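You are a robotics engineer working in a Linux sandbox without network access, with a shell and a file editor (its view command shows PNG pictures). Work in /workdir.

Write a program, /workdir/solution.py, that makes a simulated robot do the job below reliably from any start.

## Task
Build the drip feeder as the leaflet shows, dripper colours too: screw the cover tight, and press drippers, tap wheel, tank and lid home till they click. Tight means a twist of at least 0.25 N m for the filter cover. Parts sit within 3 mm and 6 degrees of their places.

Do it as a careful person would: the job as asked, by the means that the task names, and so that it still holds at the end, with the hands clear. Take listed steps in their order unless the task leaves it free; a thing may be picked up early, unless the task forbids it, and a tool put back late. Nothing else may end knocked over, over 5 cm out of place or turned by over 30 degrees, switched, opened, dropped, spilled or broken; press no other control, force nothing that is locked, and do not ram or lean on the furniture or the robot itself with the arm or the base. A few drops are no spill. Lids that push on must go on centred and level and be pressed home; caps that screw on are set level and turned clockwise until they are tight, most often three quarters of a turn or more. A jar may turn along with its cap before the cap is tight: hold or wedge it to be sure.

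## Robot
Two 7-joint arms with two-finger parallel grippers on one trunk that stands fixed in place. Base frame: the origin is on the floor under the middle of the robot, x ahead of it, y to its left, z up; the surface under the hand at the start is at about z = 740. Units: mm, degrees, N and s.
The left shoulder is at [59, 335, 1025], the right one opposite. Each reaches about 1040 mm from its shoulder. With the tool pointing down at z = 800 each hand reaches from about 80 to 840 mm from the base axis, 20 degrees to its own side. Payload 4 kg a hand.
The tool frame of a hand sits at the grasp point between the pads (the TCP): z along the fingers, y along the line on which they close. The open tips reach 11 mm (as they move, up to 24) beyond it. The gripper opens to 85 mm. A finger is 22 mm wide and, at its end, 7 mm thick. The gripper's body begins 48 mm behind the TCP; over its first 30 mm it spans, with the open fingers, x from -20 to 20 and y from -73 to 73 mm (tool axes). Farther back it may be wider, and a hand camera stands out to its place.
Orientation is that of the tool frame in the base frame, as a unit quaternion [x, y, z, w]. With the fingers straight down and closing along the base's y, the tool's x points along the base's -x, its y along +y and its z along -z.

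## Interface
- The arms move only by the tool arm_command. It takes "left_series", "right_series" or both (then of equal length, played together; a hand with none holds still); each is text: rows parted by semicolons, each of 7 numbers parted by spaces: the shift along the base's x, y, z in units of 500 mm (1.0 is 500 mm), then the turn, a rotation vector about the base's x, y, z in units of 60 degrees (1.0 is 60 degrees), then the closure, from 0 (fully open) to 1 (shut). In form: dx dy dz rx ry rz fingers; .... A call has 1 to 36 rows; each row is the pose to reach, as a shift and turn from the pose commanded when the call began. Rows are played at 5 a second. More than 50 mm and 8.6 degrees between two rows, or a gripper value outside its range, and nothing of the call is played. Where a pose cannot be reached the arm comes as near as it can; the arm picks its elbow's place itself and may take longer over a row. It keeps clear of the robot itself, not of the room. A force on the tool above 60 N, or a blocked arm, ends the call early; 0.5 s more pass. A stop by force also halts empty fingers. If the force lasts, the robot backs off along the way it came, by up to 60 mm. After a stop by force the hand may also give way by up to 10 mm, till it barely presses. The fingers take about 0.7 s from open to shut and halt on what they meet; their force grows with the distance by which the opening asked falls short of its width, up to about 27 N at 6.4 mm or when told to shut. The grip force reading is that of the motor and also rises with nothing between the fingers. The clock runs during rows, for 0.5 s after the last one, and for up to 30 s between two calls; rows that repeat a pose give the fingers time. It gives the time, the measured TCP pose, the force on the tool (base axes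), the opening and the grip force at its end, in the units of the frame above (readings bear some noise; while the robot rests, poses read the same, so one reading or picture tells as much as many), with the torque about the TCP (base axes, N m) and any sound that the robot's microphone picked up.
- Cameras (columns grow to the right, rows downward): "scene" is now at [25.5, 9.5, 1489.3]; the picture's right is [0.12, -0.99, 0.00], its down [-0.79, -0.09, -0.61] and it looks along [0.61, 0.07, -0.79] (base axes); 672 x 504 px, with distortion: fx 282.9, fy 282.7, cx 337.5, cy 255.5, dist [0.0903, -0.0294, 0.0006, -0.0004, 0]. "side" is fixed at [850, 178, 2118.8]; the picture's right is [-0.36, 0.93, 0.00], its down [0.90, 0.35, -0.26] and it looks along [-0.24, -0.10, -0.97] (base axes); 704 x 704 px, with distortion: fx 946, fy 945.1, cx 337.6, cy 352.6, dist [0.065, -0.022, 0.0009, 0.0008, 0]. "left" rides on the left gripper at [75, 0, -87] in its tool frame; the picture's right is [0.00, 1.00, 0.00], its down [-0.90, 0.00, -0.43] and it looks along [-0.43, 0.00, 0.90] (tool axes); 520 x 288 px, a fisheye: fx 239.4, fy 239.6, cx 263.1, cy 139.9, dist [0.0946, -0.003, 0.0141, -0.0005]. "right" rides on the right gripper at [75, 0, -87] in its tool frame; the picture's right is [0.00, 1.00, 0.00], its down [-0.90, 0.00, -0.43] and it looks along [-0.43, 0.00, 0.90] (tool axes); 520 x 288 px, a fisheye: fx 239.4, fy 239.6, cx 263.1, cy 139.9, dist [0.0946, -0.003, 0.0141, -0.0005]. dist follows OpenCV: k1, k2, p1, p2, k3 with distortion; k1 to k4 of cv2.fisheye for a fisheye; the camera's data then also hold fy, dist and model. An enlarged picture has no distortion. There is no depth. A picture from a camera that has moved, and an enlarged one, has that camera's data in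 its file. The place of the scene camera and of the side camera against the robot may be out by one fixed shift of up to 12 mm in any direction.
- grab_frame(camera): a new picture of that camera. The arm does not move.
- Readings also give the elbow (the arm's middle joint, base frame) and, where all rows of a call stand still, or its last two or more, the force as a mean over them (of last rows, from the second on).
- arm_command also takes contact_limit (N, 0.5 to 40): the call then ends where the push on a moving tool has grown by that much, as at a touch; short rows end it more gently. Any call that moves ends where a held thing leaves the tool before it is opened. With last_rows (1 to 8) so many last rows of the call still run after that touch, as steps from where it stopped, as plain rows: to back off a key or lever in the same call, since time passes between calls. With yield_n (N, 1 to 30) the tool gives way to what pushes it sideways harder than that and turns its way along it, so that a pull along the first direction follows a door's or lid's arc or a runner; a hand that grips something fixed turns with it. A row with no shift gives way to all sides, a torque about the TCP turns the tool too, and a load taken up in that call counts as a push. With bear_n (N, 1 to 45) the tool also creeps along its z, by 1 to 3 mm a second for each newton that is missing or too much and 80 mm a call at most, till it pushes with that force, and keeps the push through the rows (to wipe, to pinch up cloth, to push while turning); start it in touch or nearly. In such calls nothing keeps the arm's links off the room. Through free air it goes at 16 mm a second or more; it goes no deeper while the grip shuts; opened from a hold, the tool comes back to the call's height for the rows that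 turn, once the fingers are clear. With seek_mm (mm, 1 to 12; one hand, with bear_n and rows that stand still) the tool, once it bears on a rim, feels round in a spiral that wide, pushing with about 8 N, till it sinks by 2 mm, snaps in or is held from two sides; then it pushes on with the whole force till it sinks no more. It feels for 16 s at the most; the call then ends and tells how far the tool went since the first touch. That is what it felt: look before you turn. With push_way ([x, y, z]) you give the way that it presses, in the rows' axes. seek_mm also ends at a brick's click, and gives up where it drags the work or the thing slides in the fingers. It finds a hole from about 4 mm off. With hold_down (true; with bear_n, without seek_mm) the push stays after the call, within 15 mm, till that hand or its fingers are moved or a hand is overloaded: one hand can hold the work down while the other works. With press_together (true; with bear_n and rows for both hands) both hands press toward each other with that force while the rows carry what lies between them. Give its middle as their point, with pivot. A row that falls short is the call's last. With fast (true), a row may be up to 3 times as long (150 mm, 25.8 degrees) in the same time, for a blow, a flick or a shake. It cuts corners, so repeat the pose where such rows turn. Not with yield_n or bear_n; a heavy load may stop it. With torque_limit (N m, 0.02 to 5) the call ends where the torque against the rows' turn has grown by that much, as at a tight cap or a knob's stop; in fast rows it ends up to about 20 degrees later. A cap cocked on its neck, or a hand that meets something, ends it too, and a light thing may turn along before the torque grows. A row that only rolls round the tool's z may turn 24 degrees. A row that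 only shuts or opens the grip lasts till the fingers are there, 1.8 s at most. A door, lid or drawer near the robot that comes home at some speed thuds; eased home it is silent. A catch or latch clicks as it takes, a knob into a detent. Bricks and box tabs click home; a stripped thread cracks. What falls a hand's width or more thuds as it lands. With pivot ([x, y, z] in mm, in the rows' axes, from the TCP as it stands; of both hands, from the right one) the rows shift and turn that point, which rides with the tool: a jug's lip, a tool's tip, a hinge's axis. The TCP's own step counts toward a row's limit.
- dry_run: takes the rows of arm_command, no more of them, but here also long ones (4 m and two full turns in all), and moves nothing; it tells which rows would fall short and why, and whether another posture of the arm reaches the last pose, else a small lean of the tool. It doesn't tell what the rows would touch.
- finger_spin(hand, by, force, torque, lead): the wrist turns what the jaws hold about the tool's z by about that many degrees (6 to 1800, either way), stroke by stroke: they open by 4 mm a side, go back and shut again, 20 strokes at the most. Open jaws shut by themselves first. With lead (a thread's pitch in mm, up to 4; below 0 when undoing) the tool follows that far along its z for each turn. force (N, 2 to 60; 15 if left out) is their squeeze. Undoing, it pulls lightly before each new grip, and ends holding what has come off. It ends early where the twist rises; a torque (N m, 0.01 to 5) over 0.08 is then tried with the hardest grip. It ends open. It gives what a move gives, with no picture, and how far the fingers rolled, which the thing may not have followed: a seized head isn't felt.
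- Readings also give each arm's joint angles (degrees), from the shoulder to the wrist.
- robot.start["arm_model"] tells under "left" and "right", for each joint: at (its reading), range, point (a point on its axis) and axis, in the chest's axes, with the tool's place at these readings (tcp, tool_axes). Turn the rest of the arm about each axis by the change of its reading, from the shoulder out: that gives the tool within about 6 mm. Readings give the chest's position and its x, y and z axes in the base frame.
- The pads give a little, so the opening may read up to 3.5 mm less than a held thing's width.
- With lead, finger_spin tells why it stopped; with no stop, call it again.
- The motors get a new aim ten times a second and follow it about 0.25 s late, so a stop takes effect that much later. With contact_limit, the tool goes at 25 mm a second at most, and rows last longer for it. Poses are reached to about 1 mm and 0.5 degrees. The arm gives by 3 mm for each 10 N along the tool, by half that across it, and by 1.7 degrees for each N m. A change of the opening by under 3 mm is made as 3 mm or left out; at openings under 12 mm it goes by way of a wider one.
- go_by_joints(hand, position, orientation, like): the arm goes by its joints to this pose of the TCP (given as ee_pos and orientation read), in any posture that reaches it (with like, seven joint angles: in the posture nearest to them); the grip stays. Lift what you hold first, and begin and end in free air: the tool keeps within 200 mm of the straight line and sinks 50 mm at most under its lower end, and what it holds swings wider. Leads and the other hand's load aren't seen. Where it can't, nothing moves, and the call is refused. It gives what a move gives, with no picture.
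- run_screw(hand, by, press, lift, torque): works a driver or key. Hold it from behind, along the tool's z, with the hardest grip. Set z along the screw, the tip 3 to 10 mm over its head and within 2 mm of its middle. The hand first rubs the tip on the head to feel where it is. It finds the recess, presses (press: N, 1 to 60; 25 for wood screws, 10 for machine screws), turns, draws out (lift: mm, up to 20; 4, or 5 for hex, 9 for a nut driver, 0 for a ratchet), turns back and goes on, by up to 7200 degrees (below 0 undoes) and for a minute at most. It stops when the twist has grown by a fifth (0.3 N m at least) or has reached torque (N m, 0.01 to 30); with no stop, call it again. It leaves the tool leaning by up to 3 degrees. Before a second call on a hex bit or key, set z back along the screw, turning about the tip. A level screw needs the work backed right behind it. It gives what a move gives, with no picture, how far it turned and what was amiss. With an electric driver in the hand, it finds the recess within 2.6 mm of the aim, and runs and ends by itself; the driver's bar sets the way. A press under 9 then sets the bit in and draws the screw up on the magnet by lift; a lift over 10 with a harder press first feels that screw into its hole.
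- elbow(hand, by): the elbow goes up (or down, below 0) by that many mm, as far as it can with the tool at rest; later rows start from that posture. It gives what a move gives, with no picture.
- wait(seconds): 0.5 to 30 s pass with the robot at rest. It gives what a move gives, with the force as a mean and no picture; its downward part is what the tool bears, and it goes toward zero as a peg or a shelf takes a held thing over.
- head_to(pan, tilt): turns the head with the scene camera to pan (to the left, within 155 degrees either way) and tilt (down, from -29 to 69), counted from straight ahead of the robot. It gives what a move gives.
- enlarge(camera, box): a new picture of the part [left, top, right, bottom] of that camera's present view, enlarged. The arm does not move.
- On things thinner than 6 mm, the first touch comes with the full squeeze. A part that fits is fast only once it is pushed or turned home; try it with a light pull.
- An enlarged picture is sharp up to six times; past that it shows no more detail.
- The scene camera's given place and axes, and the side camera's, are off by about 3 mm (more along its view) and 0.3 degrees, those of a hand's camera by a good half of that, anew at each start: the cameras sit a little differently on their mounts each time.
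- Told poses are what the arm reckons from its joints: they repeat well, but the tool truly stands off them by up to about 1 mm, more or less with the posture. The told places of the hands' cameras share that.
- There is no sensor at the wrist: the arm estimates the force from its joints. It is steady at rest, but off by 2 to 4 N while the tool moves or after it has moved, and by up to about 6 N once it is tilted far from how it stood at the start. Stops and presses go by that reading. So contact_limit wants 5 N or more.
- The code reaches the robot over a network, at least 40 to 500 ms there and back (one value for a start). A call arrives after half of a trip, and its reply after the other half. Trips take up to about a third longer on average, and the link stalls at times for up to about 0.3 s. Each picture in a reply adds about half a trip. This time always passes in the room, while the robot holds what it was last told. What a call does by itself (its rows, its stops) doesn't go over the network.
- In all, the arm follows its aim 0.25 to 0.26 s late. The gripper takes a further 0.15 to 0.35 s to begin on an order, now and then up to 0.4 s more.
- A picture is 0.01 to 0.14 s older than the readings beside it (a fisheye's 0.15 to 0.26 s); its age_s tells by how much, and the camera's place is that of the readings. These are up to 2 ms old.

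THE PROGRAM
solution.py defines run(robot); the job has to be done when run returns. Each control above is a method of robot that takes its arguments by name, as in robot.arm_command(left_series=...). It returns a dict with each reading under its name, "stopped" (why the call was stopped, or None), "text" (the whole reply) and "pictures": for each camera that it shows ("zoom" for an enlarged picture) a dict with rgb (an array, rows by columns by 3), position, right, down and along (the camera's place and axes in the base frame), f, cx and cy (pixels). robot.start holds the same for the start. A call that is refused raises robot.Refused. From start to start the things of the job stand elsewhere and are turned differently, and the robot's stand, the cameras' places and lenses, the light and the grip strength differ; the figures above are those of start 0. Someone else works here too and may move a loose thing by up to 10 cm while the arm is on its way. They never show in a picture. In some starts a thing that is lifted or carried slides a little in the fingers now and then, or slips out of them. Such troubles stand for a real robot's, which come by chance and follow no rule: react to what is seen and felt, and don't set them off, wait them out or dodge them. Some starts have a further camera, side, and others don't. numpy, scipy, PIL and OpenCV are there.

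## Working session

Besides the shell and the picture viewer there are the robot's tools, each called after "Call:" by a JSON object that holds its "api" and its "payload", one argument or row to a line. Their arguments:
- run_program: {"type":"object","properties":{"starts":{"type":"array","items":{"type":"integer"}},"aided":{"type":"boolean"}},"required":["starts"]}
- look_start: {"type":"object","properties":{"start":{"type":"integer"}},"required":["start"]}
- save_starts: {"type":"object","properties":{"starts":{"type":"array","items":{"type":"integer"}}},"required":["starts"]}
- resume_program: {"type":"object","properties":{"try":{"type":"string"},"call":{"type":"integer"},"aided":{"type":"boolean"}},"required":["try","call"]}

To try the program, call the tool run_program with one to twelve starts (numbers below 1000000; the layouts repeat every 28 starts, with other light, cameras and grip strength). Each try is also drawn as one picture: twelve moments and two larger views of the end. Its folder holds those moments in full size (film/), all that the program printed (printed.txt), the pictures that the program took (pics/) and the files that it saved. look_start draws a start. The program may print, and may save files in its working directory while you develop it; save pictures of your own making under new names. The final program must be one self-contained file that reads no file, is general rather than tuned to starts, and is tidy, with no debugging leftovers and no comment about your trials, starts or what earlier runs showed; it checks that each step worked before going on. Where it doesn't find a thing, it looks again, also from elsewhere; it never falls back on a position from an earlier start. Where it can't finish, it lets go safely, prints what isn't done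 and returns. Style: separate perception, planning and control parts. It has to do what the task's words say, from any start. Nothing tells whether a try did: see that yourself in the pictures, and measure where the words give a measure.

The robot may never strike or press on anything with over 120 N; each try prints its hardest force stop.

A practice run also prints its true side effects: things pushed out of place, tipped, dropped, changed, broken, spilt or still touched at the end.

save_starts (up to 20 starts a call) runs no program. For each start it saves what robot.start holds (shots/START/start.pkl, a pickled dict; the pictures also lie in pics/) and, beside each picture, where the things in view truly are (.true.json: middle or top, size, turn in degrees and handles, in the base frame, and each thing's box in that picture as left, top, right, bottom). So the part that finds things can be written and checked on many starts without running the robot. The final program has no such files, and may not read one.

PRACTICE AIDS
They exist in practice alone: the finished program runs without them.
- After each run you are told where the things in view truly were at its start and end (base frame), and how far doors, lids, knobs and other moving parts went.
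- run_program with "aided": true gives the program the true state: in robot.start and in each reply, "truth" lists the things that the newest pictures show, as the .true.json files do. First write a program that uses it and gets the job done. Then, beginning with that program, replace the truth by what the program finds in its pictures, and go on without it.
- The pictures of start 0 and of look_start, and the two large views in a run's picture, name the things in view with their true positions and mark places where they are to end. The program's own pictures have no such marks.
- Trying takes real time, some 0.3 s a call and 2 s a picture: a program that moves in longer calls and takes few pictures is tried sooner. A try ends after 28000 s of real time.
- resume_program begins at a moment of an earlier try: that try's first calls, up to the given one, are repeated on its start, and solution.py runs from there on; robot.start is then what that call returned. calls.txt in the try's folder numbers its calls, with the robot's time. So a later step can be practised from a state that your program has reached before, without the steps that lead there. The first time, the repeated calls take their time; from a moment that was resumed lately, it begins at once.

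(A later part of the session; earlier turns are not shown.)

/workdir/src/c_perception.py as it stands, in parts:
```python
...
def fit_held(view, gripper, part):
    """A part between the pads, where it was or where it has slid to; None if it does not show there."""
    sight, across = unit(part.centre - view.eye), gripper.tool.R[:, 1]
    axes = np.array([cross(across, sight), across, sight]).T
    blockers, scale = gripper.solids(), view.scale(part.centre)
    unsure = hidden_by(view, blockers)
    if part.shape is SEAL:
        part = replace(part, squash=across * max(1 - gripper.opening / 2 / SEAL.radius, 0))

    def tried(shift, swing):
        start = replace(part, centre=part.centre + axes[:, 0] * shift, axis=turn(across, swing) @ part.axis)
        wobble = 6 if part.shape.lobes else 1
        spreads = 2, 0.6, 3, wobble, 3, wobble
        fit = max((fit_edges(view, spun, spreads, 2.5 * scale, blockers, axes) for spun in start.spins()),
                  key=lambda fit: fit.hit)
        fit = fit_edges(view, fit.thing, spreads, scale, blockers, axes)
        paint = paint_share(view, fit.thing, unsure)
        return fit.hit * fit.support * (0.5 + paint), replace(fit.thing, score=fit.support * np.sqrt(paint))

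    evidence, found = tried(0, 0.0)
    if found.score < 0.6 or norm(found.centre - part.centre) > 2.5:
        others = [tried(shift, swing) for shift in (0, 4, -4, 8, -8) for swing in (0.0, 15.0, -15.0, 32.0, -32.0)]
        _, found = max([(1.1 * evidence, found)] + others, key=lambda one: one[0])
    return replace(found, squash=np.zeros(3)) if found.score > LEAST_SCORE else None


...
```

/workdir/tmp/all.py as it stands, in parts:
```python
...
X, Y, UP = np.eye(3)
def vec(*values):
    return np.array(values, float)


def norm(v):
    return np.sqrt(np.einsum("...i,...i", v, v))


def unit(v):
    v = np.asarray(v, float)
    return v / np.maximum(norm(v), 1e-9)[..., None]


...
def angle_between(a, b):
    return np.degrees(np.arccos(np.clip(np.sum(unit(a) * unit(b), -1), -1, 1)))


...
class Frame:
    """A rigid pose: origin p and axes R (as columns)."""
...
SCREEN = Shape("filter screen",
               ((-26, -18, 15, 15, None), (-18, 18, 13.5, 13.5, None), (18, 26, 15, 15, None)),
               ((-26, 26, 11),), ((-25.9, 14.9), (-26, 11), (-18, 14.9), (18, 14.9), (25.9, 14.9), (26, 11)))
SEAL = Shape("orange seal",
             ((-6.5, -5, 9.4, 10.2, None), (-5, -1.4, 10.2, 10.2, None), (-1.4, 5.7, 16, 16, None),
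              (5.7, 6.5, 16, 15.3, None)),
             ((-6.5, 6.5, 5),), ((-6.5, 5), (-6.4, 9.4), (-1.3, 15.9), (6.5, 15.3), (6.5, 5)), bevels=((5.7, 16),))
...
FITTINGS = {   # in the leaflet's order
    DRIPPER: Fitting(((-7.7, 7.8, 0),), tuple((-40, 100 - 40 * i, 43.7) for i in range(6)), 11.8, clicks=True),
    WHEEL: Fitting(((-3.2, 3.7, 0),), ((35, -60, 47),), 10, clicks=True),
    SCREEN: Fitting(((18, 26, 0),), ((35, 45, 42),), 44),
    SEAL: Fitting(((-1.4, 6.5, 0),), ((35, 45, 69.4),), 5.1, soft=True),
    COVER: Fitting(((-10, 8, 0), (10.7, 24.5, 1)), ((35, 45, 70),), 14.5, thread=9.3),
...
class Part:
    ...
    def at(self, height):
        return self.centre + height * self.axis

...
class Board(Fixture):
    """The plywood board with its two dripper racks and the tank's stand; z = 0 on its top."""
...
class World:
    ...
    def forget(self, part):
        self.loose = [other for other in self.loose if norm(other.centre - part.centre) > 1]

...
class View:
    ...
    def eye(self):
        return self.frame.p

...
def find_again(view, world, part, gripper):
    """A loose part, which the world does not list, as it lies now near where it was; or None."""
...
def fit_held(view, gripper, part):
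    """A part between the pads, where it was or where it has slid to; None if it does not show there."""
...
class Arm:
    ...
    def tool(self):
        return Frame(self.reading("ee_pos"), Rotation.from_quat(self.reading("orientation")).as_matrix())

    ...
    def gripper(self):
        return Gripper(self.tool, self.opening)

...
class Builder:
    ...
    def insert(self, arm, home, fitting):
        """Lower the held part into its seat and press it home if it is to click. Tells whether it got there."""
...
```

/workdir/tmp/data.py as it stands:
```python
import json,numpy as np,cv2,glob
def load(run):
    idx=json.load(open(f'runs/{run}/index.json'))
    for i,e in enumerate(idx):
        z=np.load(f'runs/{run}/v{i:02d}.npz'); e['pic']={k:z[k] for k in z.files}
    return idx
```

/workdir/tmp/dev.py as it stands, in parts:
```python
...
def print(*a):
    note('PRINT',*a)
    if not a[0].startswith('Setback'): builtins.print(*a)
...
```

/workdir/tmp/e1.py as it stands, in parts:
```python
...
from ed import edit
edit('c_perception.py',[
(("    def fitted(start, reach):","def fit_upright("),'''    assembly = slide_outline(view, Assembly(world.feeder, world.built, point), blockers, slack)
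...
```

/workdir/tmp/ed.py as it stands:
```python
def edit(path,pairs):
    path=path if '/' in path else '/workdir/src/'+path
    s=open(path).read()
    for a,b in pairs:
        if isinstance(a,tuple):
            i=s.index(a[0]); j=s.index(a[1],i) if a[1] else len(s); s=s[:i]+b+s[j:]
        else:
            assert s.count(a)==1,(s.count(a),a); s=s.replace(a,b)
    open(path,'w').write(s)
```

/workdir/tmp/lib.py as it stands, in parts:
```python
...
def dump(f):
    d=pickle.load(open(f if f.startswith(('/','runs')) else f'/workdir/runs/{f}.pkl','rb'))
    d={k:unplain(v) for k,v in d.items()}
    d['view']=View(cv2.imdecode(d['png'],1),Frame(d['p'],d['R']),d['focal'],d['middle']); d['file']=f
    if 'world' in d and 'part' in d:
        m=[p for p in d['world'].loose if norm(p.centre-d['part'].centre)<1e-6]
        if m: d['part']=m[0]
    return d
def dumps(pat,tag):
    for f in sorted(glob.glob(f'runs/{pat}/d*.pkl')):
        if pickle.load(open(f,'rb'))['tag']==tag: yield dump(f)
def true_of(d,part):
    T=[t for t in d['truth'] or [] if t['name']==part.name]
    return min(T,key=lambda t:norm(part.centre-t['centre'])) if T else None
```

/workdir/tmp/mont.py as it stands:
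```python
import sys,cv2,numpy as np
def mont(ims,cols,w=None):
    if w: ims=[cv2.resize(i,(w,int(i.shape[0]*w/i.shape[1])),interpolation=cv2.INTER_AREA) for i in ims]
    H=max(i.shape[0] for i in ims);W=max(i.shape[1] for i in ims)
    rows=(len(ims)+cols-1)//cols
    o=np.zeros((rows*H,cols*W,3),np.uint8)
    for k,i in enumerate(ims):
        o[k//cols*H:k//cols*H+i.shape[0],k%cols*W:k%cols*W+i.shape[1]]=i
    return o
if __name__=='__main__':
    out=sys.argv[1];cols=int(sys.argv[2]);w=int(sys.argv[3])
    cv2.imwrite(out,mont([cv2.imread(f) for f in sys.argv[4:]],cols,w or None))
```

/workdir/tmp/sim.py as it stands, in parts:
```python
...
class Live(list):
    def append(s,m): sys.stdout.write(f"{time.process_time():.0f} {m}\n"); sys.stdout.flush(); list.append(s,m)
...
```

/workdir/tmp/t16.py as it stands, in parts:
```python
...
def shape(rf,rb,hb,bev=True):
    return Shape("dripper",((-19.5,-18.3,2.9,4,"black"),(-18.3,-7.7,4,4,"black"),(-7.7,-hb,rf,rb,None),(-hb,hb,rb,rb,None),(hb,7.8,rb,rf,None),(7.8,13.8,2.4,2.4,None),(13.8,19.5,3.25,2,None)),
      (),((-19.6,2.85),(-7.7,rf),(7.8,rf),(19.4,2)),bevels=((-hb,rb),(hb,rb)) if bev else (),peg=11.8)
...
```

```bash
cd /workdir && awk '/== orange seal/{f=1} /== filter cover/{f=0} f' runs/016_start24/log.txt | grep -v " mate" | cut -c1-170; awk '/== orange seal/{f=1} /== filter cover/{f=0} f' runs/016_start21/log.txt | grep "held\|==\|again\|insert"| cut -c1-170
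```

```text
== orange seal fit left c2.9 at [798.2  65.8 756.5] ax [ 0.3 -0.  -0.9] mid [-7.9 -0.  23.9] open 48.0 z [ 0.2 -0.3 -0.9] gz [ 0.1 -0.3 -0.9] 1.1s
  #256 t511 l 15 p [786.4  87.8 847.2] F [-0.6 -1.2  1.9] Tz -0.15 o 48.4 g 0.0
 d64 again orange seal moved [ 0.7 -0.5  1.1] ax [-0.0, 0.0, 1.0] s 0.86 err [ 0.9 -0.6  1.6] tilt 0/0
  #258 t514 l 2 p [786.4  86.4 848. ] F [-0.4  0.8  2.8] Tz -0.25 o 48.4 g 0.1
  #259 t515 l 3 p [793.8  75.4 811.2] F [-0.9  0.2  2.4] Tz -0.06 o 48.4 g 0.1
  #260 t517 l 8 contact_limit=8 p [797.5  65.5 782.7] F [-1.1  1.5  0.5] Tz -0.1 o 48.4 g 0.0
  #261 t519 l 3 p [798.   65.7 783.7] F [-1.6  1.2  1.9] Tz 0.01 o 29.1 g 4.4
  #262 t521 l 5 p [797.9  66.5 832.9] F [ 0.3 -0.4 -0.7] Tz -0.32 o 29.1 g 5.2
  #264 t525 l 13 p [692.3   4.7 870.1] F [-0.4  0.5  1.7] Tz -0.08 o 29.1 g 5.1
 d65 held slid [ 2.2 -0.6 -2.9] swung [0.6 0.8 0.2] s 0.5 err [ 1.2 -1.9  4.4] tilt 1/1
 d68 upright filter screen [-0.5 -0.7  0. ] hit 67 sup 0.77 err [ 1.4 -0.7 -0.1] tilt 0/0
  #269 t530 l 4 p [692.6   5.1 854.3] F [0.6 0.3 2.7] Tz 0.05 o 29.1 g 4.5
 d69 held slid [ 0.1  0.2 -0.5] swung [0.  0.2 0. ] s 0.53 err [ 1.1 -2.3  5.1] tilt 1/0
 d72 upright filter screen None hit 31 sup 0.54 err [1.5 0.1 0.4] tilt 0/0
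  #274 t534 l 2 p [693.4   6.6 853.3] F [ 0.2 -0.4  2.3] Tz -0.15 o 29.1 g 5.0
  #275 t536 l 7 contact_limit=6 p [693.6   5.6 846.6] F [ 0.8 -0.1  1.4] Tz -0.12 o 29.1 g 4.7 STOP stopped in row 7 (left hand): the force on the tool changed by as much
 inserted False [ 0.2 -0.6  4.6]
  #276 t538 l 4 p [693.2   6.5 868.8] F [-0.5  2.1 -0.2] Tz -0.24 o 29.1 g 4.8
 d73 held slid [-0.1 -0.1 -0.4] swung [-0.9 -0.3 -0.3] s 0.54 err [ 0.5 -1.6  5. ] tilt 2/1
 d76 upright filter screen [-0.7  0.4  0. ] hit 91 sup 0.82 err [ 1.  -0.8  0.6] tilt 0/0
  #281 t542 l 3 p [692.8   6.2 854. ] F [-1.7  1.5  2.5] Tz -0.17 o 29.1 g 4.7
 d77 held slid [0.3 0.1 0. ] swung [-0.1  0.5 -0.1] s 0.53 err [ 0.5 -2.3  5.3] tilt 1/1
 d80 upright filter screen [-0.8  0.3 -0. ] hit 62 sup 0.85 err [ 1.  -0.9  0.2] tilt 0/0
  #286 t547 l 2 p [691.7   7.1 854.1] F [-1.2  0.4  2.2] Tz -0.03 o 29.1 g 5.3
  #287 t549 l 7 contact_limit=6 p [692.3   7.1 845.7] F [-0.8  1.5  2.6] Tz -0.09 o 29.1 g 5.3 STOP stopped in row 7 (left hand): the force on the tool changed by as much
 inserted False [0.  0.8 4.4]
  #288 t550 l 4 p [692.    6.3 868.4] F [-0.4  1.4  0.6] Tz -0.31 o 29.1 g 5.5
 d81 held slid [ 0.2 -0.1 -0.9] swung [-0.3  0.7 -0.1] s 0.53 err [ 0.7 -1.9  4.6] tilt 1/1
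 d84 upright filter screen [-0.7  0.4  0. ] hit 88 sup 0.79 err [ 0.8 -0.9 -0.1] tilt 0/0
  #293 t555 l 4 p [692.2   5.8 851.9] F [1.  1.2 2.4] Tz -0.19 o 29.1 g 4.7
 d85 held slid [ 1.1 -0.  -0.9] swung [-0.1  3.1 -0.1] s 0.52 err [ 1.  -2.8  5.2] tilt 1/3
 d88 upright filter screen None hit 38 sup 0.58 err [ 1.3 -0.3 -0.6] tilt 0/0
  #298 t559 l 2 p [693.5   5.  850.4] F [1.3 1.  2. ] Tz -0.17 o 29.1 g 5.2
  #299 t561 l 7 contact_limit=6 p [693.    5.  844.9] F [-0.6 -0.5  3. ] Tz -0.01 o 29.1 g 5.0 STOP stopped in row 5 (left hand): the force on the tool changed by as much
 inserted False [ 0.  -0.4  6.4]
  #300 t563 l 4 p [692.8   5.4 865.5] F [-0.5  1.1 -0.1] Tz -0.19 o 29.1 g 4.6
PRINT Setback: the orange seal does not go home.
  #301 t564 r wait seconds=1 p [ 379.8 -559.3 1000.2] F [ 0.8 -1.9 -0.2] Tz 0.12 o 38.0 g 0.1
 d89 held slid [-0.7 -0.3  1.2] swung [-0.1  1.3 -0.1] s 0.52 err [ 1.  -2.5  4.2] tilt 0/1
  #304 t571 l 24 p [463.8 135.1 791.2] F [ 0.2 -0.1  3.2] Tz -0.2 o 29.1 g 4.5
  #305 t573 l 6 contact_limit=6 p [463.8 135.4 771.7] F [1.2 1.9 8.3] Tz 0.02 o 29.1 g 5.1
  #306 t576 l 3 p [463.6 135.3 771.7] F [1.8 0.4 3.9] Tz -0.01 o 44.8 g 0.0
  #307 t578 l 6 p [474.3 141.6 828.7] F [-0.4  1.8 -0.5] Tz -0.17 o 44.8 g 0.0
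 d90 again orange seal moved [ 1.5  1.1 -3.3] ax [-0.0, -0.0, 1.0] s 0.72 err [-0.5 -0.7  1.3] tilt 0/0
  #310 t582 l 14 p [ 379.8  560.2 1000.4] F [-0.1 -0.8 -0.1] Tz -0.3 o 44.8 g 0.2
 d91 survey 4/4 17s [86, 57, 54, 79]
== orange seal fit right c2.4 at [466.  136.9 746.5] ax [ 0.2  0.  -1. ] mid [-0.4  0.  24. ] open 48.0 z [ 0.   0.2 -1. ] gz [ 0.2  0.1 -1. ] 2.2s
  #320 t610 r 19 p [462.7 121.7 839.2] F [ 2.  -1.1 -0.2] Tz -0.09 o 48.0 g 0.0
 d92 again orange seal moved [1.4 0.8 1. ] ax [0.0, 0.0, 1.0] s 0.72 err [0.4 0.7 1.5] tilt 0/0
  #322 t613 r 2 p [465.1 121.5 840.3] F [ 1.5 -0.6 -1.2] Tz -0.09 o 48.0 g 0.1
  #323 t614 r 3 p [465.8 129.  800.8] F [ 1.6 -1.5 -1.1] Tz -0.01 o 48.0 g 0.1
  #324 t616 r 8 contact_limit=8 p [467.2 133.8 771.1] F [ 0.6 -0.7  1.6] Tz 0.04 o 48.0 g 0.2
  #325 t618 r 3 p [467.  133.8 770.9] F [ 0.4 -0.6  1.2] Tz 0.0 o 29.6 g 6.4
  #326 t620 r 5 p [467.  134.2 822. ] F [ 1.3 -0.1 -1.8] Tz -0.1 o 29.6 g 6.2
  #328 t625 r 20 p [689.9   2.3 868.7] F [-2.4 -1.1 -1.3] Tz -0.12 o 29.1 g 6.1
 d93 held slid [ 1.5  0.2 -2.5] swung [0.9 0.7 0.2] s 0.54 err [1.5 0.7 4.1] tilt 1/1
 d96 upright filter screen [-0.3  0.5  0.1] hit 118 sup 0.86 err [ 1.3 -0.   0.7] tilt 0/0
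  #333 t630 r 3 p [688.9   4.3 852.2] F [ 0.1 -0.6  0.7] Tz -0.03 o 29.1 g 6.0
 d97 held slid [-0.2  0.4  0.4] swung [0.1 0.  0. ] s 0.54 err [2.2 0.8 4. ] tilt 1/0
 d100 upright filter screen [-0.3  0.5  0. ] hit 71 sup 0.65 err [ 1.3 -0.3 -0.5] tilt 0/0
  #338 t634 r 2 p [689.    4.3 852.5] F [ 0.2 -0.6  0.8] Tz -0.04 o 29.1 g 6.0
  #339 t636 r 7 contact_limit=6 p [689.5   4.3 843.4] F [ 0.3 -1.2  4.5] Tz -0.05 o 29.1 g 6.2
 inserted True [0.6 0.2 3.4]
  #340 t638 r 3 p [689.4   4.3 843.4] F [ 1.2 -0.9 -0.5] Tz -0.07 o 37.6 g 0.0
  #341 t640 r 7 p [679.8  -0.8 897.7] F [ 0.3 -1.1 -1.2] Tz 0.15 o 37.6 g 0.0
  #343 t645 r 18 p [665.3  27.9 903. ] F [ 0.  -2.3 -3.2] Tz 0.08 o 37.6 g 0.0
 d103 seated orange seal [-0.7  0.7  0.7] lean 0.42 err [-1.   0.2  1.4] tilt 0/0
 d104 upright orange seal [-0.4  0.5  0.5] hit 170 sup 0.91 err [-0.8  0.   1.1] tilt 0/0
== orange seal fit right c4.4 at [764.4 -71.1 761.4] ax [ 0.8  0.  -0.5] mid [-9.1 -0.  20.9] open 48.0 z [ 0.   0.3 -1. ] gz [ 0.8 -0.3 -0.5] 0.5s
 d71 again orange seal moved [12.7  0.1 -8.2] ax [0.8, 0.0, 0.6] s 0.8 err [ 1.1 -0.   0.1] tilt 53/53
 d72 held slid [0.6 0.3 0.5] swung [-0.1  0.6 -0.2] s 0.65 err [-0.2 -0.4  1.5] tilt 1/0
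 d76 held slid [-0.3 -0.1 -0.2] swung [0.  0.2 0.1] s 0.65 err [-0.4 -0.5  1.3] tilt 1/0
 inserted True [ 0.4 -0.2  0.9]
```

```bash
cd /workdir && python3 tmp/mont.py tmp/m.jpg 3 600 runs/016_start14/d076.jpg runs/016_start14/d093.jpg runs/016_start24/d065.jpg runs/016_start24/d093.jpg runs/016_start21/d072.jpg runs/016_start14/d073.jpg
```

```text
(no output)
```

View /workdir/tmp/m.jpg

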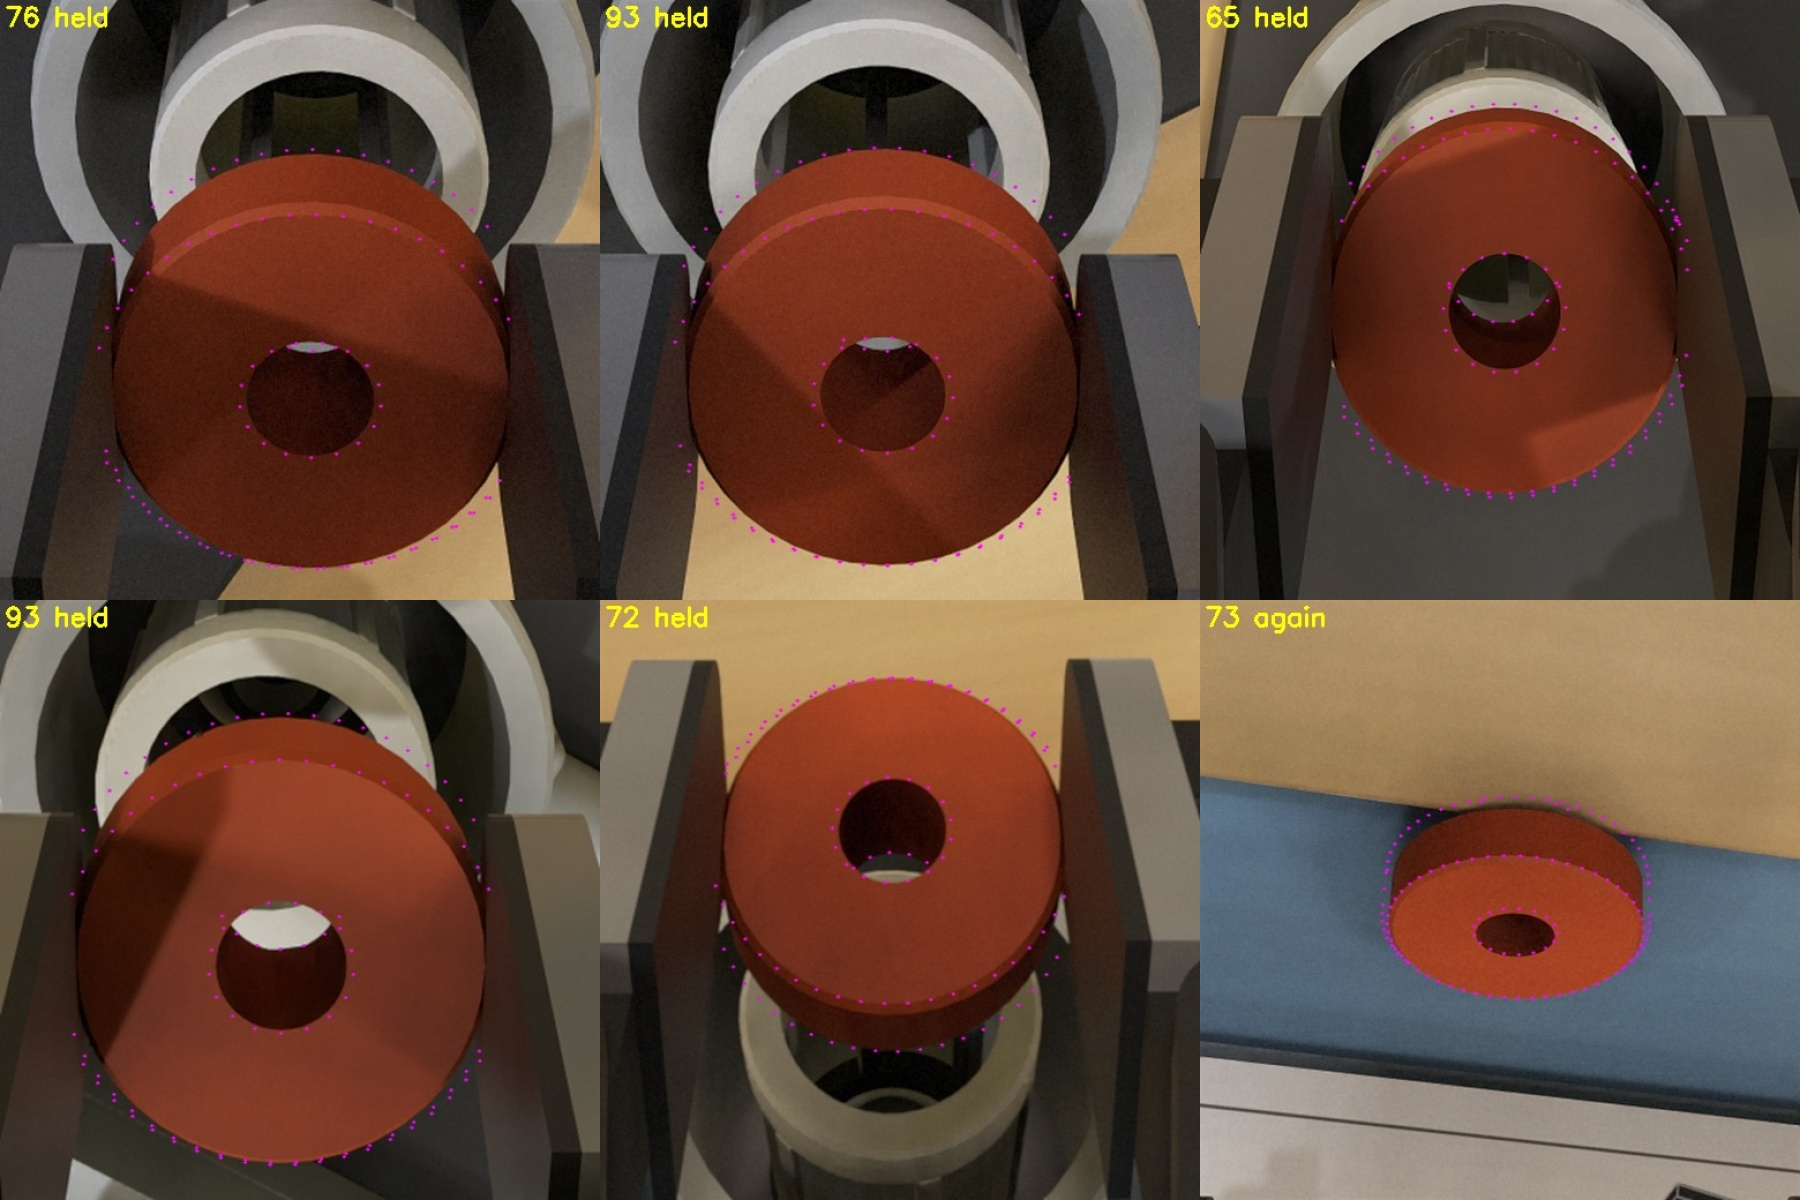

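```bash
cd /workdir && export OMP_NUM_THREADS=1 OPENBLAS_NUM_THREADS=1 && cat > tmp/t33.py <<'E'
from lib import *
import lib
D=[d for d in dumps('01[1-6]_start*','held') if d['part'].shape is SEAL and d['truth']]
print([(d['file'][5:-4],d['gripper'].opening) for d in D])
D=[d for d in D if d['gripper'].opening>27][::1]
def mk(k,g):
    def deformed(self, points):
        radial = points - self.at(((points - self.centre) @ self.axis)[:, None])
        sq=self.squash*g
        return points - np.outer(radial @ unit(sq), sq)*(1+k)+k*norm(sq)*radial
    return deformed
for g,k in ((1,0),(1,.3),(1,.5),(1,.8),(.8,.5),(.8,1),(.65,.5),(.65,1)):
    Part.deformed=mk(k,g); out=[]
    for d in D:
        t=true_of(d,d['part']); p=replace(d['part'],centre=vec(*t['centre'])+(0,0,.5))
        r=fit_held(d['view'],d['gripper'],p)
        sight=unit(p.centre-d['view'].eye)
        out.append(((r.centre-t['centre'])@sight,r.score))
    out=np.array(out); print(g,k,'depth',out[:,0].round(1).tolist(),'score',out[:,1].mean().round(3))
E
python3 tmp/t33.py
```

```text
[('011_start4/d034', 29.1), ('011_start4/d035', 29.1), ('014_start0/d054', 29.6), ('014_start0/d056', 29.6), ('014_start21/d082', 29.2), ('014_start21/d085', 29.2), ('014_start21/d088', 29.2), ('014_start21/d096', 28.9), ('014_start21/d101', 29.2), ('014_start21/d103', 29.2), ('016_start14/d076', 28.8), ('016_start14/d080', 28.8), ('016_start14/d084', 28.3), ('016_start14/d088', 28.3), ('016_start14/d093', 28.8), ('016_start14/d097', 28.8), ('016_start21/d072', 29.2), ('016_start21/d076', 29.2), ('016_start24/d065', 29.1), ('016_start24/d069', 29.1), ('016_start24/d073', 29.1), ('016_start24/d077', 29.1), ('016_start24/d081', 29.1), ('016_start24/d085', 29.1), ('016_start24/d089', 29.1), ('016_start24/d093', 29.1), ('016_start24/d097',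 29.1)]
1 0 depth [-1.8, -2.2, -1.0, -0.6, -0.8, -1.5, -1.0, -1.8, -0.5, -0.4, -3.4, -4.0, -5.8, -5.9, -1.4, -1.9, -1.4, -1.3, -4.8, -5.6, -5.3, -5.7, -5.0, -6.0, -5.0, -4.4, -4.6] score 0.611
1 0.3 depth [-1.4, -2.1, -0.6, -0.2, -1.1, -0.3, 0.2, -1.9, -0.3, -0.2, -3.5, -5.0, -4.9, -6.0, -1.0, -1.8, -0.8, -0.7, -9.2, -6.6, -6.4, -3.9, -2.9, -4.9, -6.6, -4.6, -4.2] score 0.559
1 0.5 depth [-1.6, -2.6, -0.5, -0.4, -0.3, -1.1, -0.3, -2.1, -0.5, -0.2, -4.2, -5.1, -4.9, -5.2, -1.0, -1.8, -1.8, 0.3, -8.7, -4.8, -5.9, -5.2, -5.8, -8.3, -6.5, -4.8, -5.0] score 0.545
1 0.8 depth [-2.6, -2.7, -0.9, -0.7, 1.2, 1.0, 1.3, -6.8, -0.7, -7.5, -4.8, -5.7, -7.4, -7.6, -1.9, -2.3, -1.9, -2.1, -7.2, -7.3, -8.1, -7.1, -9.8, -5.6, -6.9, -5.5, -5.9] score 0.536
0.8 0.5 depth [1.0, 0.4, 1.2, 1.6, 0.7, 2.3, 2.7, 1.3, 2.0, 2.2, -0.1, -1.5, -2.0, -1.7, 1.6, 1.2, 1.2, 1.3, -1.0, -1.8, -1.4, -2.2, -1.3, -2.1, -2.7, -2.0, -1.7] score 0.593
0.8 1 depth [1.4, -0.1, 1.5, 1.7, 3.0, 2.2, 2.7, -2.6, 2.2, 2.5, -1.3, -2.4, -3.2, -2.0, 1.9, 1.0, 1.0, 1.5, -6.2, -5.4, -4.9, -4.5, -5.8, -5.8, -4.2, -2.5, -2.8] score 0.545
0.65 0.5 depth [2.2, 1.8, 2.3, 2.7, -1.6, 2.6, 3.1, 2.8, 3.1, 3.5, 1.1, 0.7, 0.1, -0.0, 3.1, 2.6, 2.6, 2.6, -0.5, -1.4, -1.2, -1.5, -0.6, -0.2, -1.0, -0.5, -0.6] score 0.633
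0.65 1 depth [2.8, 2.4, 2.8, 3.3, -1.3, 4.6, 5.0, 3.4, 3.9, 4.0, 1.8, 0.9, 0.6, 1.3, 3.9, 3.2, 3.2, 3.3, -6.7, 0.8, 0.9, 0.2, 1.3, 0.1, -0.1, 0.2, 0.3] score 0.585
```

```bash
cd /workdir && export OMP_NUM_THREADS=1 OPENBLAS_NUM_THREADS=1 && cat > tmp/e.py <<'E'
import sys; sys.path.insert(0,'/workdir/tmp')
from ed import edit
edit('c_perception.py',[('''    if part.shape is SEAL:
        part = replace(part, squash=across * max(1 - gripper.opening / 2 / SEAL.radius, 0))
''','''    soft = FITTINGS[part.shape].soft   # then its size in the picture does not tell how far away it is
    part = replace(part, squash=soft * across * 0.8 * max(1 - gripper.opening / 2 / part.shape.radius, 0))
'''),("spreads = 2, 0.6, 3, wobble, 3, wobble","spreads = 2, 0.6, 0.02 if soft else 3, wobble, 3, wobble")])
E
python3 tmp/e.py; cat > tmp/t33.py <<'E'
from lib import *
import lib
D=[dump(f) for f in '011_start4/d034 014_start0/d054 014_start21/d082 014_start21/d096 014_start21/d101 016_start14/d076 016_start14/d093 016_start21/d072 016_start24/d065 016_start24/d093'.split()]
def mk(k,g):
    def deformed(self, points):
        radial = points - self.at(((points - self.centre) @ self.axis)[:, None])
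        sq=self.squash*g/.8
        return points - np.outer(radial @ unit(sq), sq)*(1+k)+k*norm(sq)*radial
    return deformed
for g,k in ((1,0),(.8,0),(.7,0),(.6,0),(.8,.2),(.7,.3),(.6,.3)):
    Part.deformed=mk(k,g); out=[]
    for d in D:
        t=true_of(d,d['part']); p=d['part']
        r=fit_held(d['view'],d['gripper'],p)
        out.append((*(r.centre-t['centre'])@d['gripper'].tool.R,r.score,*(r.centre-t['centre'])))
    out=np.array(out); print(g,k,'score',out[:,3].round(2).tolist(),out[:,3].mean().round(3))
    if (g,k)==(.8,0): print(out)
E
python3 tmp/t33.py
```

```text
1 0 score [0.81, 0.68, 0.49, 0.5, 0.64, 0.52, 0.66, 0.65, 0.45, 0.42] 0.582
0.8 0 score [0.82, 0.64, 0.45, 0.65, 0.64, 0.64, 0.67, 0.62, 0.52, 0.54] 0.619
[[ 1.18  0.99 -0.5   0.82 -1.54 -0.    0.5 ]
 [ 1.57 -0.14 -0.79  0.64 -1.28 -0.91  0.81]
 [ 2.8   0.67 -1.3   0.45  0.69  1.69  2.58]
 [-0.91 -0.1   1.64  0.65 -0.09 -0.3  -1.85]
 [ 2.2   0.1   1.07  0.64 -1.91 -0.23 -1.51]
 [ 0.31  0.65 -0.15  0.64  0.41  0.59  0.15]
 [ 0.42  0.72 -0.31  0.67  0.    0.83  0.32]
 [ 1.36  0.56 -0.71  0.62 -0.21 -0.53  1.53]
 [ 1.36 -0.8  -0.57  0.52  0.97 -0.93  1.  ]
 [ 0.6   0.08 -1.39  0.54  0.33  0.11  1.47]]
0.7 0 score [0.77, 0.59, 0.45, 0.7, 0.59, 0.66, 0.65, 0.58, 0.56, 0.56] 0.611
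0.6 0 score [0.72, 0.56, 0.45, 0.67, 0.55, 0.67, 0.58, 0.55, 0.54, 0.57] 0.586
0.8 0.2 score [0.8, 0.61, 0.44, 0.67, 0.6, 0.65, 0.67, 0.58, 0.54, 0.57] 0.613
0.7 0.3 score [0.71, 0.55, 0.47, 0.73, 0.53, 0.66, 0.59, 0.54, 0.58, 0.58] 0.593
0.6 0.3 score [0.66, 0.52, 0.43, 0.68, 0.5, 0.66, 0.56, 0.5, 0.58, 0.57] 0.566
```

```bash
cd /workdir && export OMP_NUM_THREADS=1 OPENBLAS_NUM_THREADS=1 && cat > tmp/t34.py <<'E'
# regression of find_again on saved views: t34.py k n [pattern]
from lib import *
k,n=map(int,sys.argv[1:3]); E=[]; t0=time.time()
F=sorted(glob.glob('runs/%s/d*.pkl'%(sys.argv[3] if len(sys.argv)>3 else '*_start*')))
F=[f for f in F if pickle.load(open(f,'rb'))['tag']=='again'][k::n]
for f in F:
    d=dump(f)
    if not d['truth']: continue
    w=d['world']; p=d['part']; w.forget(p)
    if '016_start5/' in f: w.board=Board(Frame(vec(639,-90,750),np.eye(3)))
    r=find_again(d['view'],w,p,d['gripper']); t=true_of(d,r or p)
    if t is None: print(f[5:-4],p.name,'not in view',r and round(r.score,2)); continue
    if r is None: print(f[5:-4],p.name,'NONE; true is off by',t['centre']-p.centre); continue
    e=r.centre-t['centre']; da=angle_between(r.axis,UP)-t['tilt']
    if p.shape is SCREEN: da=min(abs(da),abs(180-angle_between(r.axis,UP)-t['tilt']))
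    E.append(norm(e))
    if norm(e)>3 or abs(da)>6: print(f[5:-4],p.name,e,round(da),round(r.score,2))
print(len(E),'median',np.median(E).round(2),'time',round((time.time()-t0)/len(E),2))
E
(python3 tmp/t34.py 0 2 > tmp/o0.txt & python3 tmp/t34.py 1 2 > tmp/o1.txt; wait); cat tmp/o0.txt tmp/o1.txt | sort
```

```text
011_start4/d016 green dripper [-1.11  3.41 -0.53] 0 0.76
011_start4/d036 filter cover NONE; true is off by [-39.65  39.01  -8.15]
014_start21/d025 red dripper [0.05 3.1  0.15] 0 0.66
014_start21/d057 filter screen [-3.03 -0.7  -0.69] 0 0.63
014_start21/d093 orange seal [-0.91  0.1   4.63] 0 0.42
014_start21/d095 orange seal [-1.79  0.88  4.32] 0 0.34
014_start21/d107 orange seal [ 40.63   9.83 -50.36] 71 0.5
014_start21/d109 orange seal NONE; true is off by [-62.57  -5.    67.41]
014_start21/d112 orange seal [ 35.88 -19.62 -49.29] 75 0.64
014_start21/d113 orange seal NONE; true is off by [-36.12  19.59  49.59]
014_start21/d116 orange seal NONE; true is off by [-63.24  14.59  67.41]
014_start21/d119 orange seal NONE; true is off by [-63.31  14.12  67.41]
014_start21/d122 orange seal NONE; true is off by [-62.72  14.17  67.41]
014_start21/d124 orange seal [151.67 612.24 -56.88] 33 0.52
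014_start21/d126 orange seal [138.88 611.09 -76.5 ] -13 0.32
014_start21/d127 orange seal [131.3  617.28 -76.25] -13 0.3
014_start21/d129 orange seal [126.64 618.56 -73.  ] 22 0.34
014_start21/d130 orange seal [126.62 623.76 -76.63] -13 0.36
014_start21/d131 orange seal [123.63 631.59 -67.13] 68 0.48
014_start21/d132 orange seal [130.52 623.47 -72.24] 20 0.3
016_start14/d072 orange seal [ 2.86 -1.33  6.73] 157 0.62
016_start14/d073 orange seal [-7.01 -1.02  7.37] -1 0.51
016_start24/d129 feed tank NONE; true is off by [0.63 0.52 0.17]
016_start24/d132 feed tank [-14.33   9.06  -0.64] 0 0.36
016_start5/d061 green dripper [ 2.41 -2.48 -0.06] 0 0.78
93 median 1.61 time 0.73
93 median 1.66 time 0.75
```

```bash
cd /workdir && export OMP_NUM_THREADS=1 OPENBLAS_NUM_THREADS=1 && python3 tmp/mont.py tmp/m.jpg 4 460 runs/014_start21/d093.jpg runs/014_start21/d107.jpg runs/014_start21/d112.jpg runs/014_start21/d124.jpg runs/016_start14/d072.jpg runs/016_start24/d129.jpg runs/016_start24/d132.jpg runs/016_start24/d133.jpg; awk '/== feed tank/{f=1} f' runs/016_start24/log.txt | grep -v "^  #" | cut -c1-170
```

```text
== feed tank fit left c3.1 at [752.4 459.4 766.7] ax [ 1.   0.  -0.1] mid [-10.   -0.   16.8] open 70.0 z [-0.   0.5 -0.9] gz [-0.2 -1.  -0.1] 0.4s
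 d122 again feed tank moved [ 1.7 -1.8  0.2] ax [1.0, -0.06, 0.0] s 0.85 err [ 2.1 -0.4 -0. ] tilt 90/90
 d123 held slid [-1.2 -0.2 -1. ] swung [-0.   0.1 -0.4] s 0.77 err [0.2 1.2 1.4] tilt 1/1
 d124 mate None hit 474 sup 0.4
 d125 mate None hit 341 sup 0.35
PRINT Setback: the feeder is not where it was.
 d126 held slid [-0.  -0.1  0.1] swung [-0.   0.  -0.1] s 0.77 err [0.2 1.1 0.6] tilt 1/1
 d127 again feed tank moved [ 3.1  7.9 -2. ] ax [-0.87, 0.49, 0.0] s 0.83 err [0.1 0.1 0.5] tilt 90/90
 d128 survey 2/2 9s [75, 72]
== feed tank fit right c1.8 at [453.4 112.5 766.8] ax [ 0.7  0.  -0.7] mid [-7.1 -0.  23.3] open 70.0 z [ 0.6 -0.5 -0.7] gz [ 0.1  0.7 -0.7] 1.3s
 d129 again feed tank NONE err [-0.6 -0.5 -0.2] tilt 90/90
PRINT Setback: the feed tank is not where it was.
 d130 survey 1/2 10s [74]
 d131 survey 1/1 10s [88]
== feed tank fit right c2.5 at [453.6 112.5 767.3] ax [ 0.7  0.  -0.7] mid [-7.1 -0.  23.3] open 70.0 z [ 0.7 -0.1 -0.7] gz [ 0.5  0.5 -0.7] 1.8s
 d132 again feed tank moved [-13.9   9.6  -0.9] ax [-0.87, 0.49, 0.0] s 0.36 err [-14.3   9.1  -0.6] tilt 90/90
== feed tank fit right c2.6 at [439.7 122.1 766.4] ax [ 1.  -0.  -0.2] mid [-29.2  -0.   23. ] open 70.0 z [ 0.4  0.2 -0.9] gz [-0.2  1.  -0.2] 1.8s
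 d133 again feed tank moved [14.3 -9.1  0.9] ax [-0.87, 0.49, 0.0] s 0.76 err [-0.  -0.1  0.3] tilt 90/90
== feed tank fit right c2.3 at [454.  112.9 767.3] ax [ 1.  -0.  -0.2] mid [-9.7  0.  18.5] open 70.0 z [ 0.4  0.2 -0.9] gz [-0.2  1.  -0.2] 1.6s
 d134 again feed tank moved [ 0.2 -0.1  0. ] ax [-0.87, 0.5, 0.0] s 0.79 err [ 0.2 -0.2  0.3] tilt 90/90
 d135 held slid [ 0.4  0.1 -0.2] swung [ 0.1 -0.   0.3] s 0.72 err [ 0.3 -0.1  1.2] tilt 0/0
 d136 mate None hit 280 sup 0.27
 d137 mate None hit 260 sup 0.39
PRINT Setback: the feeder is not where it was.
 d138 held slid [-0.2 -0.   0.1] swung [-0.   0.1 -0. ] s 0.72 err [ 0.3 -0.1  1.3] tilt 0/0
 d139 again feed tank moved [ 0.3  2.7 -1.6] ax [-1.0, 0.0, -0.0] s 0.8 err [-0.2 -1.2 -0.1] tilt 90/90
 d140 survey 2/2 8s [75, 78]
== feed tank fit left c1.9 at [ 448.4 -102.2  766.8] ax [ 0.7  0.  -0.7] mid [-7.1 -0.  23.3] open 70.0 z [ 0.7  0.2 -0.7] gz [ 0.2 -0.7 -0.7] 0.8s
 d141 again feed tank moved [ 1.   0.6 -0.4] ax [-1.0, 0.0, -0.0] s 0.71 err [-0.7 -0.6 -0.7] tilt 90/90
 d142 held slid [-0.  -0.2  1.6] swung [-0.3  0.2 -0.3] s 0.74 err [ 0.4 -0.5 -0.5] tilt 0/0
 d143 mate (array([0.7, 0.9, 1.3]), 0.2) hit 1384 sup 0.59
 d144 mate None hit 266 sup 0.43
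 d145 held slid [ 0.4 -0.1 -0.1] swung [ 0.  -0.2  0. ] s 0.74 err [ 0.7 -1.1 -0.5] tilt 0/0
 d146 mate (array([0.4, 0.1, 0.4]), 0.0) hit 1264 sup 0.57
 d147 mate None hit 247 sup 0.41
 inserted True [-0.7 -0.2 -1.5]
== tank lid fit right c2.2 at [797.8 -26.1 763. ] ax [ 0.3  0.  -0.9] mid [-5.6  0.  26. ] open 33.6 z [ 0.2  0.3 -0.9] gz [ 0.1  0.3 -0.9] 0.6s
 d148 again tank lid moved [1.1 0.7 0.7] ax [0.0, 0.0, 1.0] s 0.74 err [0.9 0.6 0.7] tilt 0/0
  WAYPOINTS
 d149 held slid [ 0.2 -0.  -0.6] swung [ 0.3 -0.6  0.1] s 0.57 err [0.4 1.1 0.6] tilt 1/1
 d150 mate (array([-1.2,  1.6,  0.2]), -0.2) hit 1025 sup 0.53
 d151 mate (array([-0. , -0.1, -0.7]), -0.1) hit 838 sup 0.47
 d152 held slid [ 0.1 -0.1  0.3] swung [0.4 0.  0.1] s 0.58 err [0.1 1.2 1. ] tilt 0/0
 d153 mate (array([ 0.1, -0.7,  0.8]), -0.4) hit 852 sup 0.53
 d154 mate None hit 687 sup 0.44
 inserted True [ 0.1  0.7 -0. ]
PRINT The drip feeder is built.
END cpu 239.97 t 1130.8 calls 535
```

View /workdir/tmp/m.jpg

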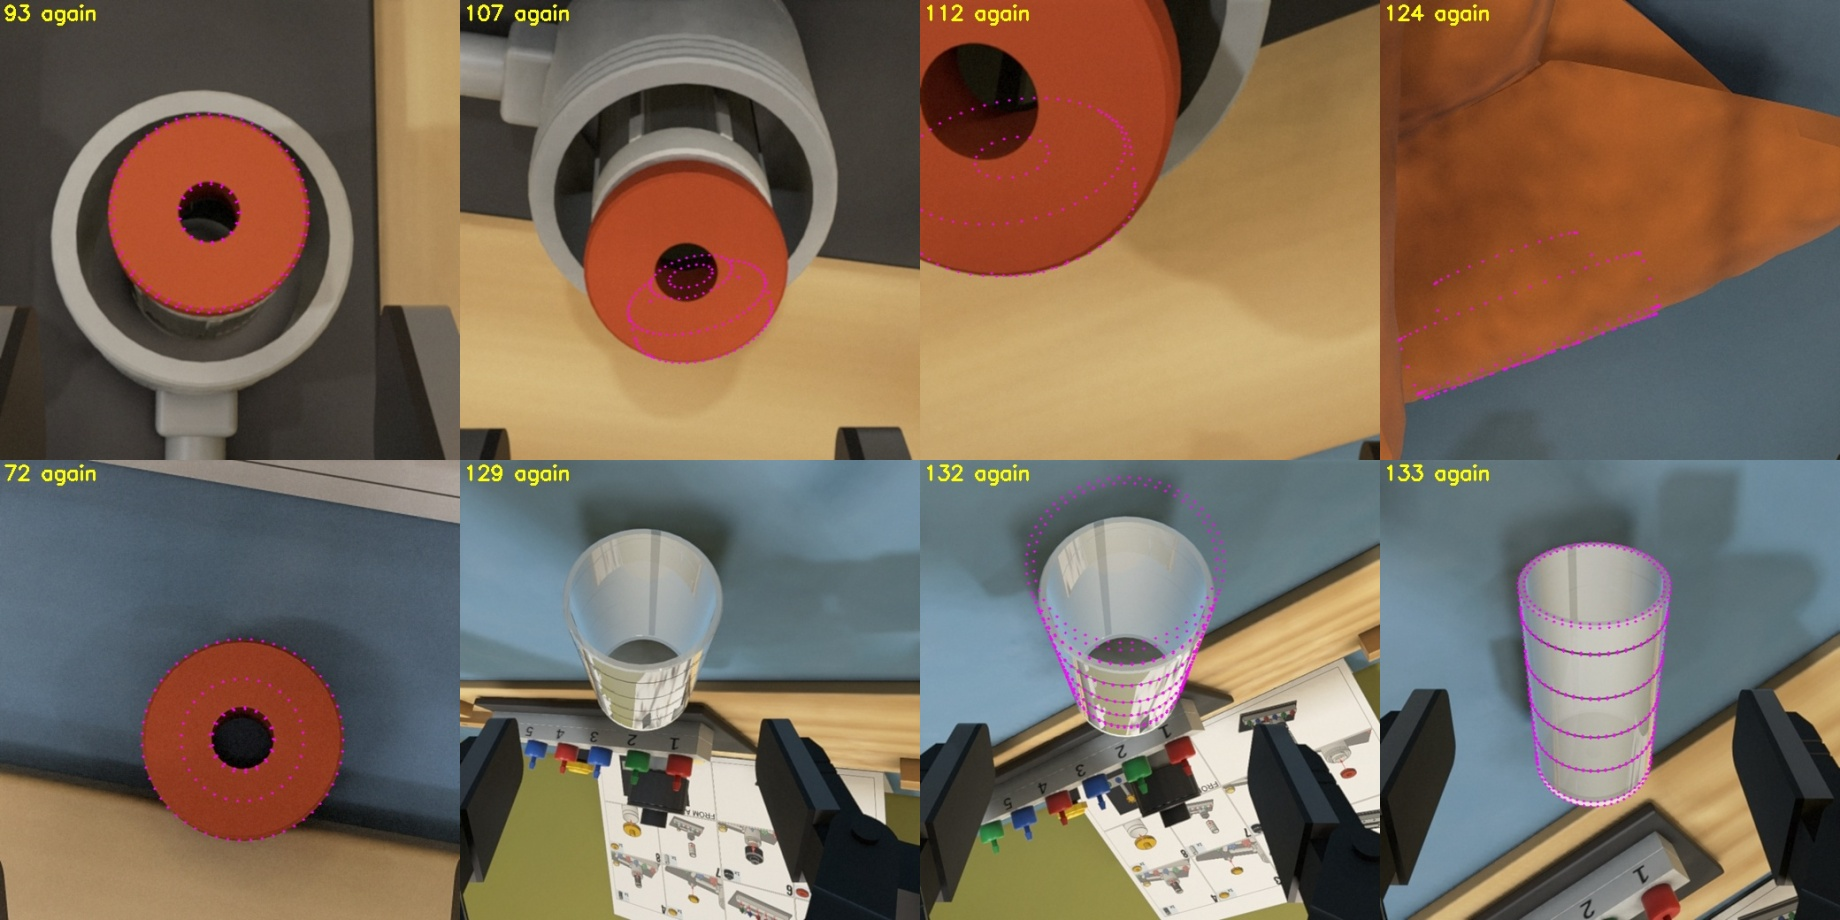

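```bash
cd /workdir && grep -h -B1 "mate None" runs/016_start14/log.txt | grep mate; grep "mate None" runs/016_start24/log.txt | head -3; python3 tmp/mont.py tmp/m.jpg 4 480 runs/016_start24/d124.jpg runs/016_start24/d125.jpg runs/016_start24/d136.jpg runs/016_start24/d137.jpg runs/016_start24/d144.jpg runs/016_start24/d154.jpg runs/016_start14/d124.jpg runs/016_start14/d125.jpg
```

```text
 d124 mate None hit 420 sup 0.3
 d125 mate None hit 160 sup 0.36
 d113 mate None hit 113 sup 0.86
 d119 mate None hit 99 sup 0.79
 d124 mate None hit 474 sup 0.4
```

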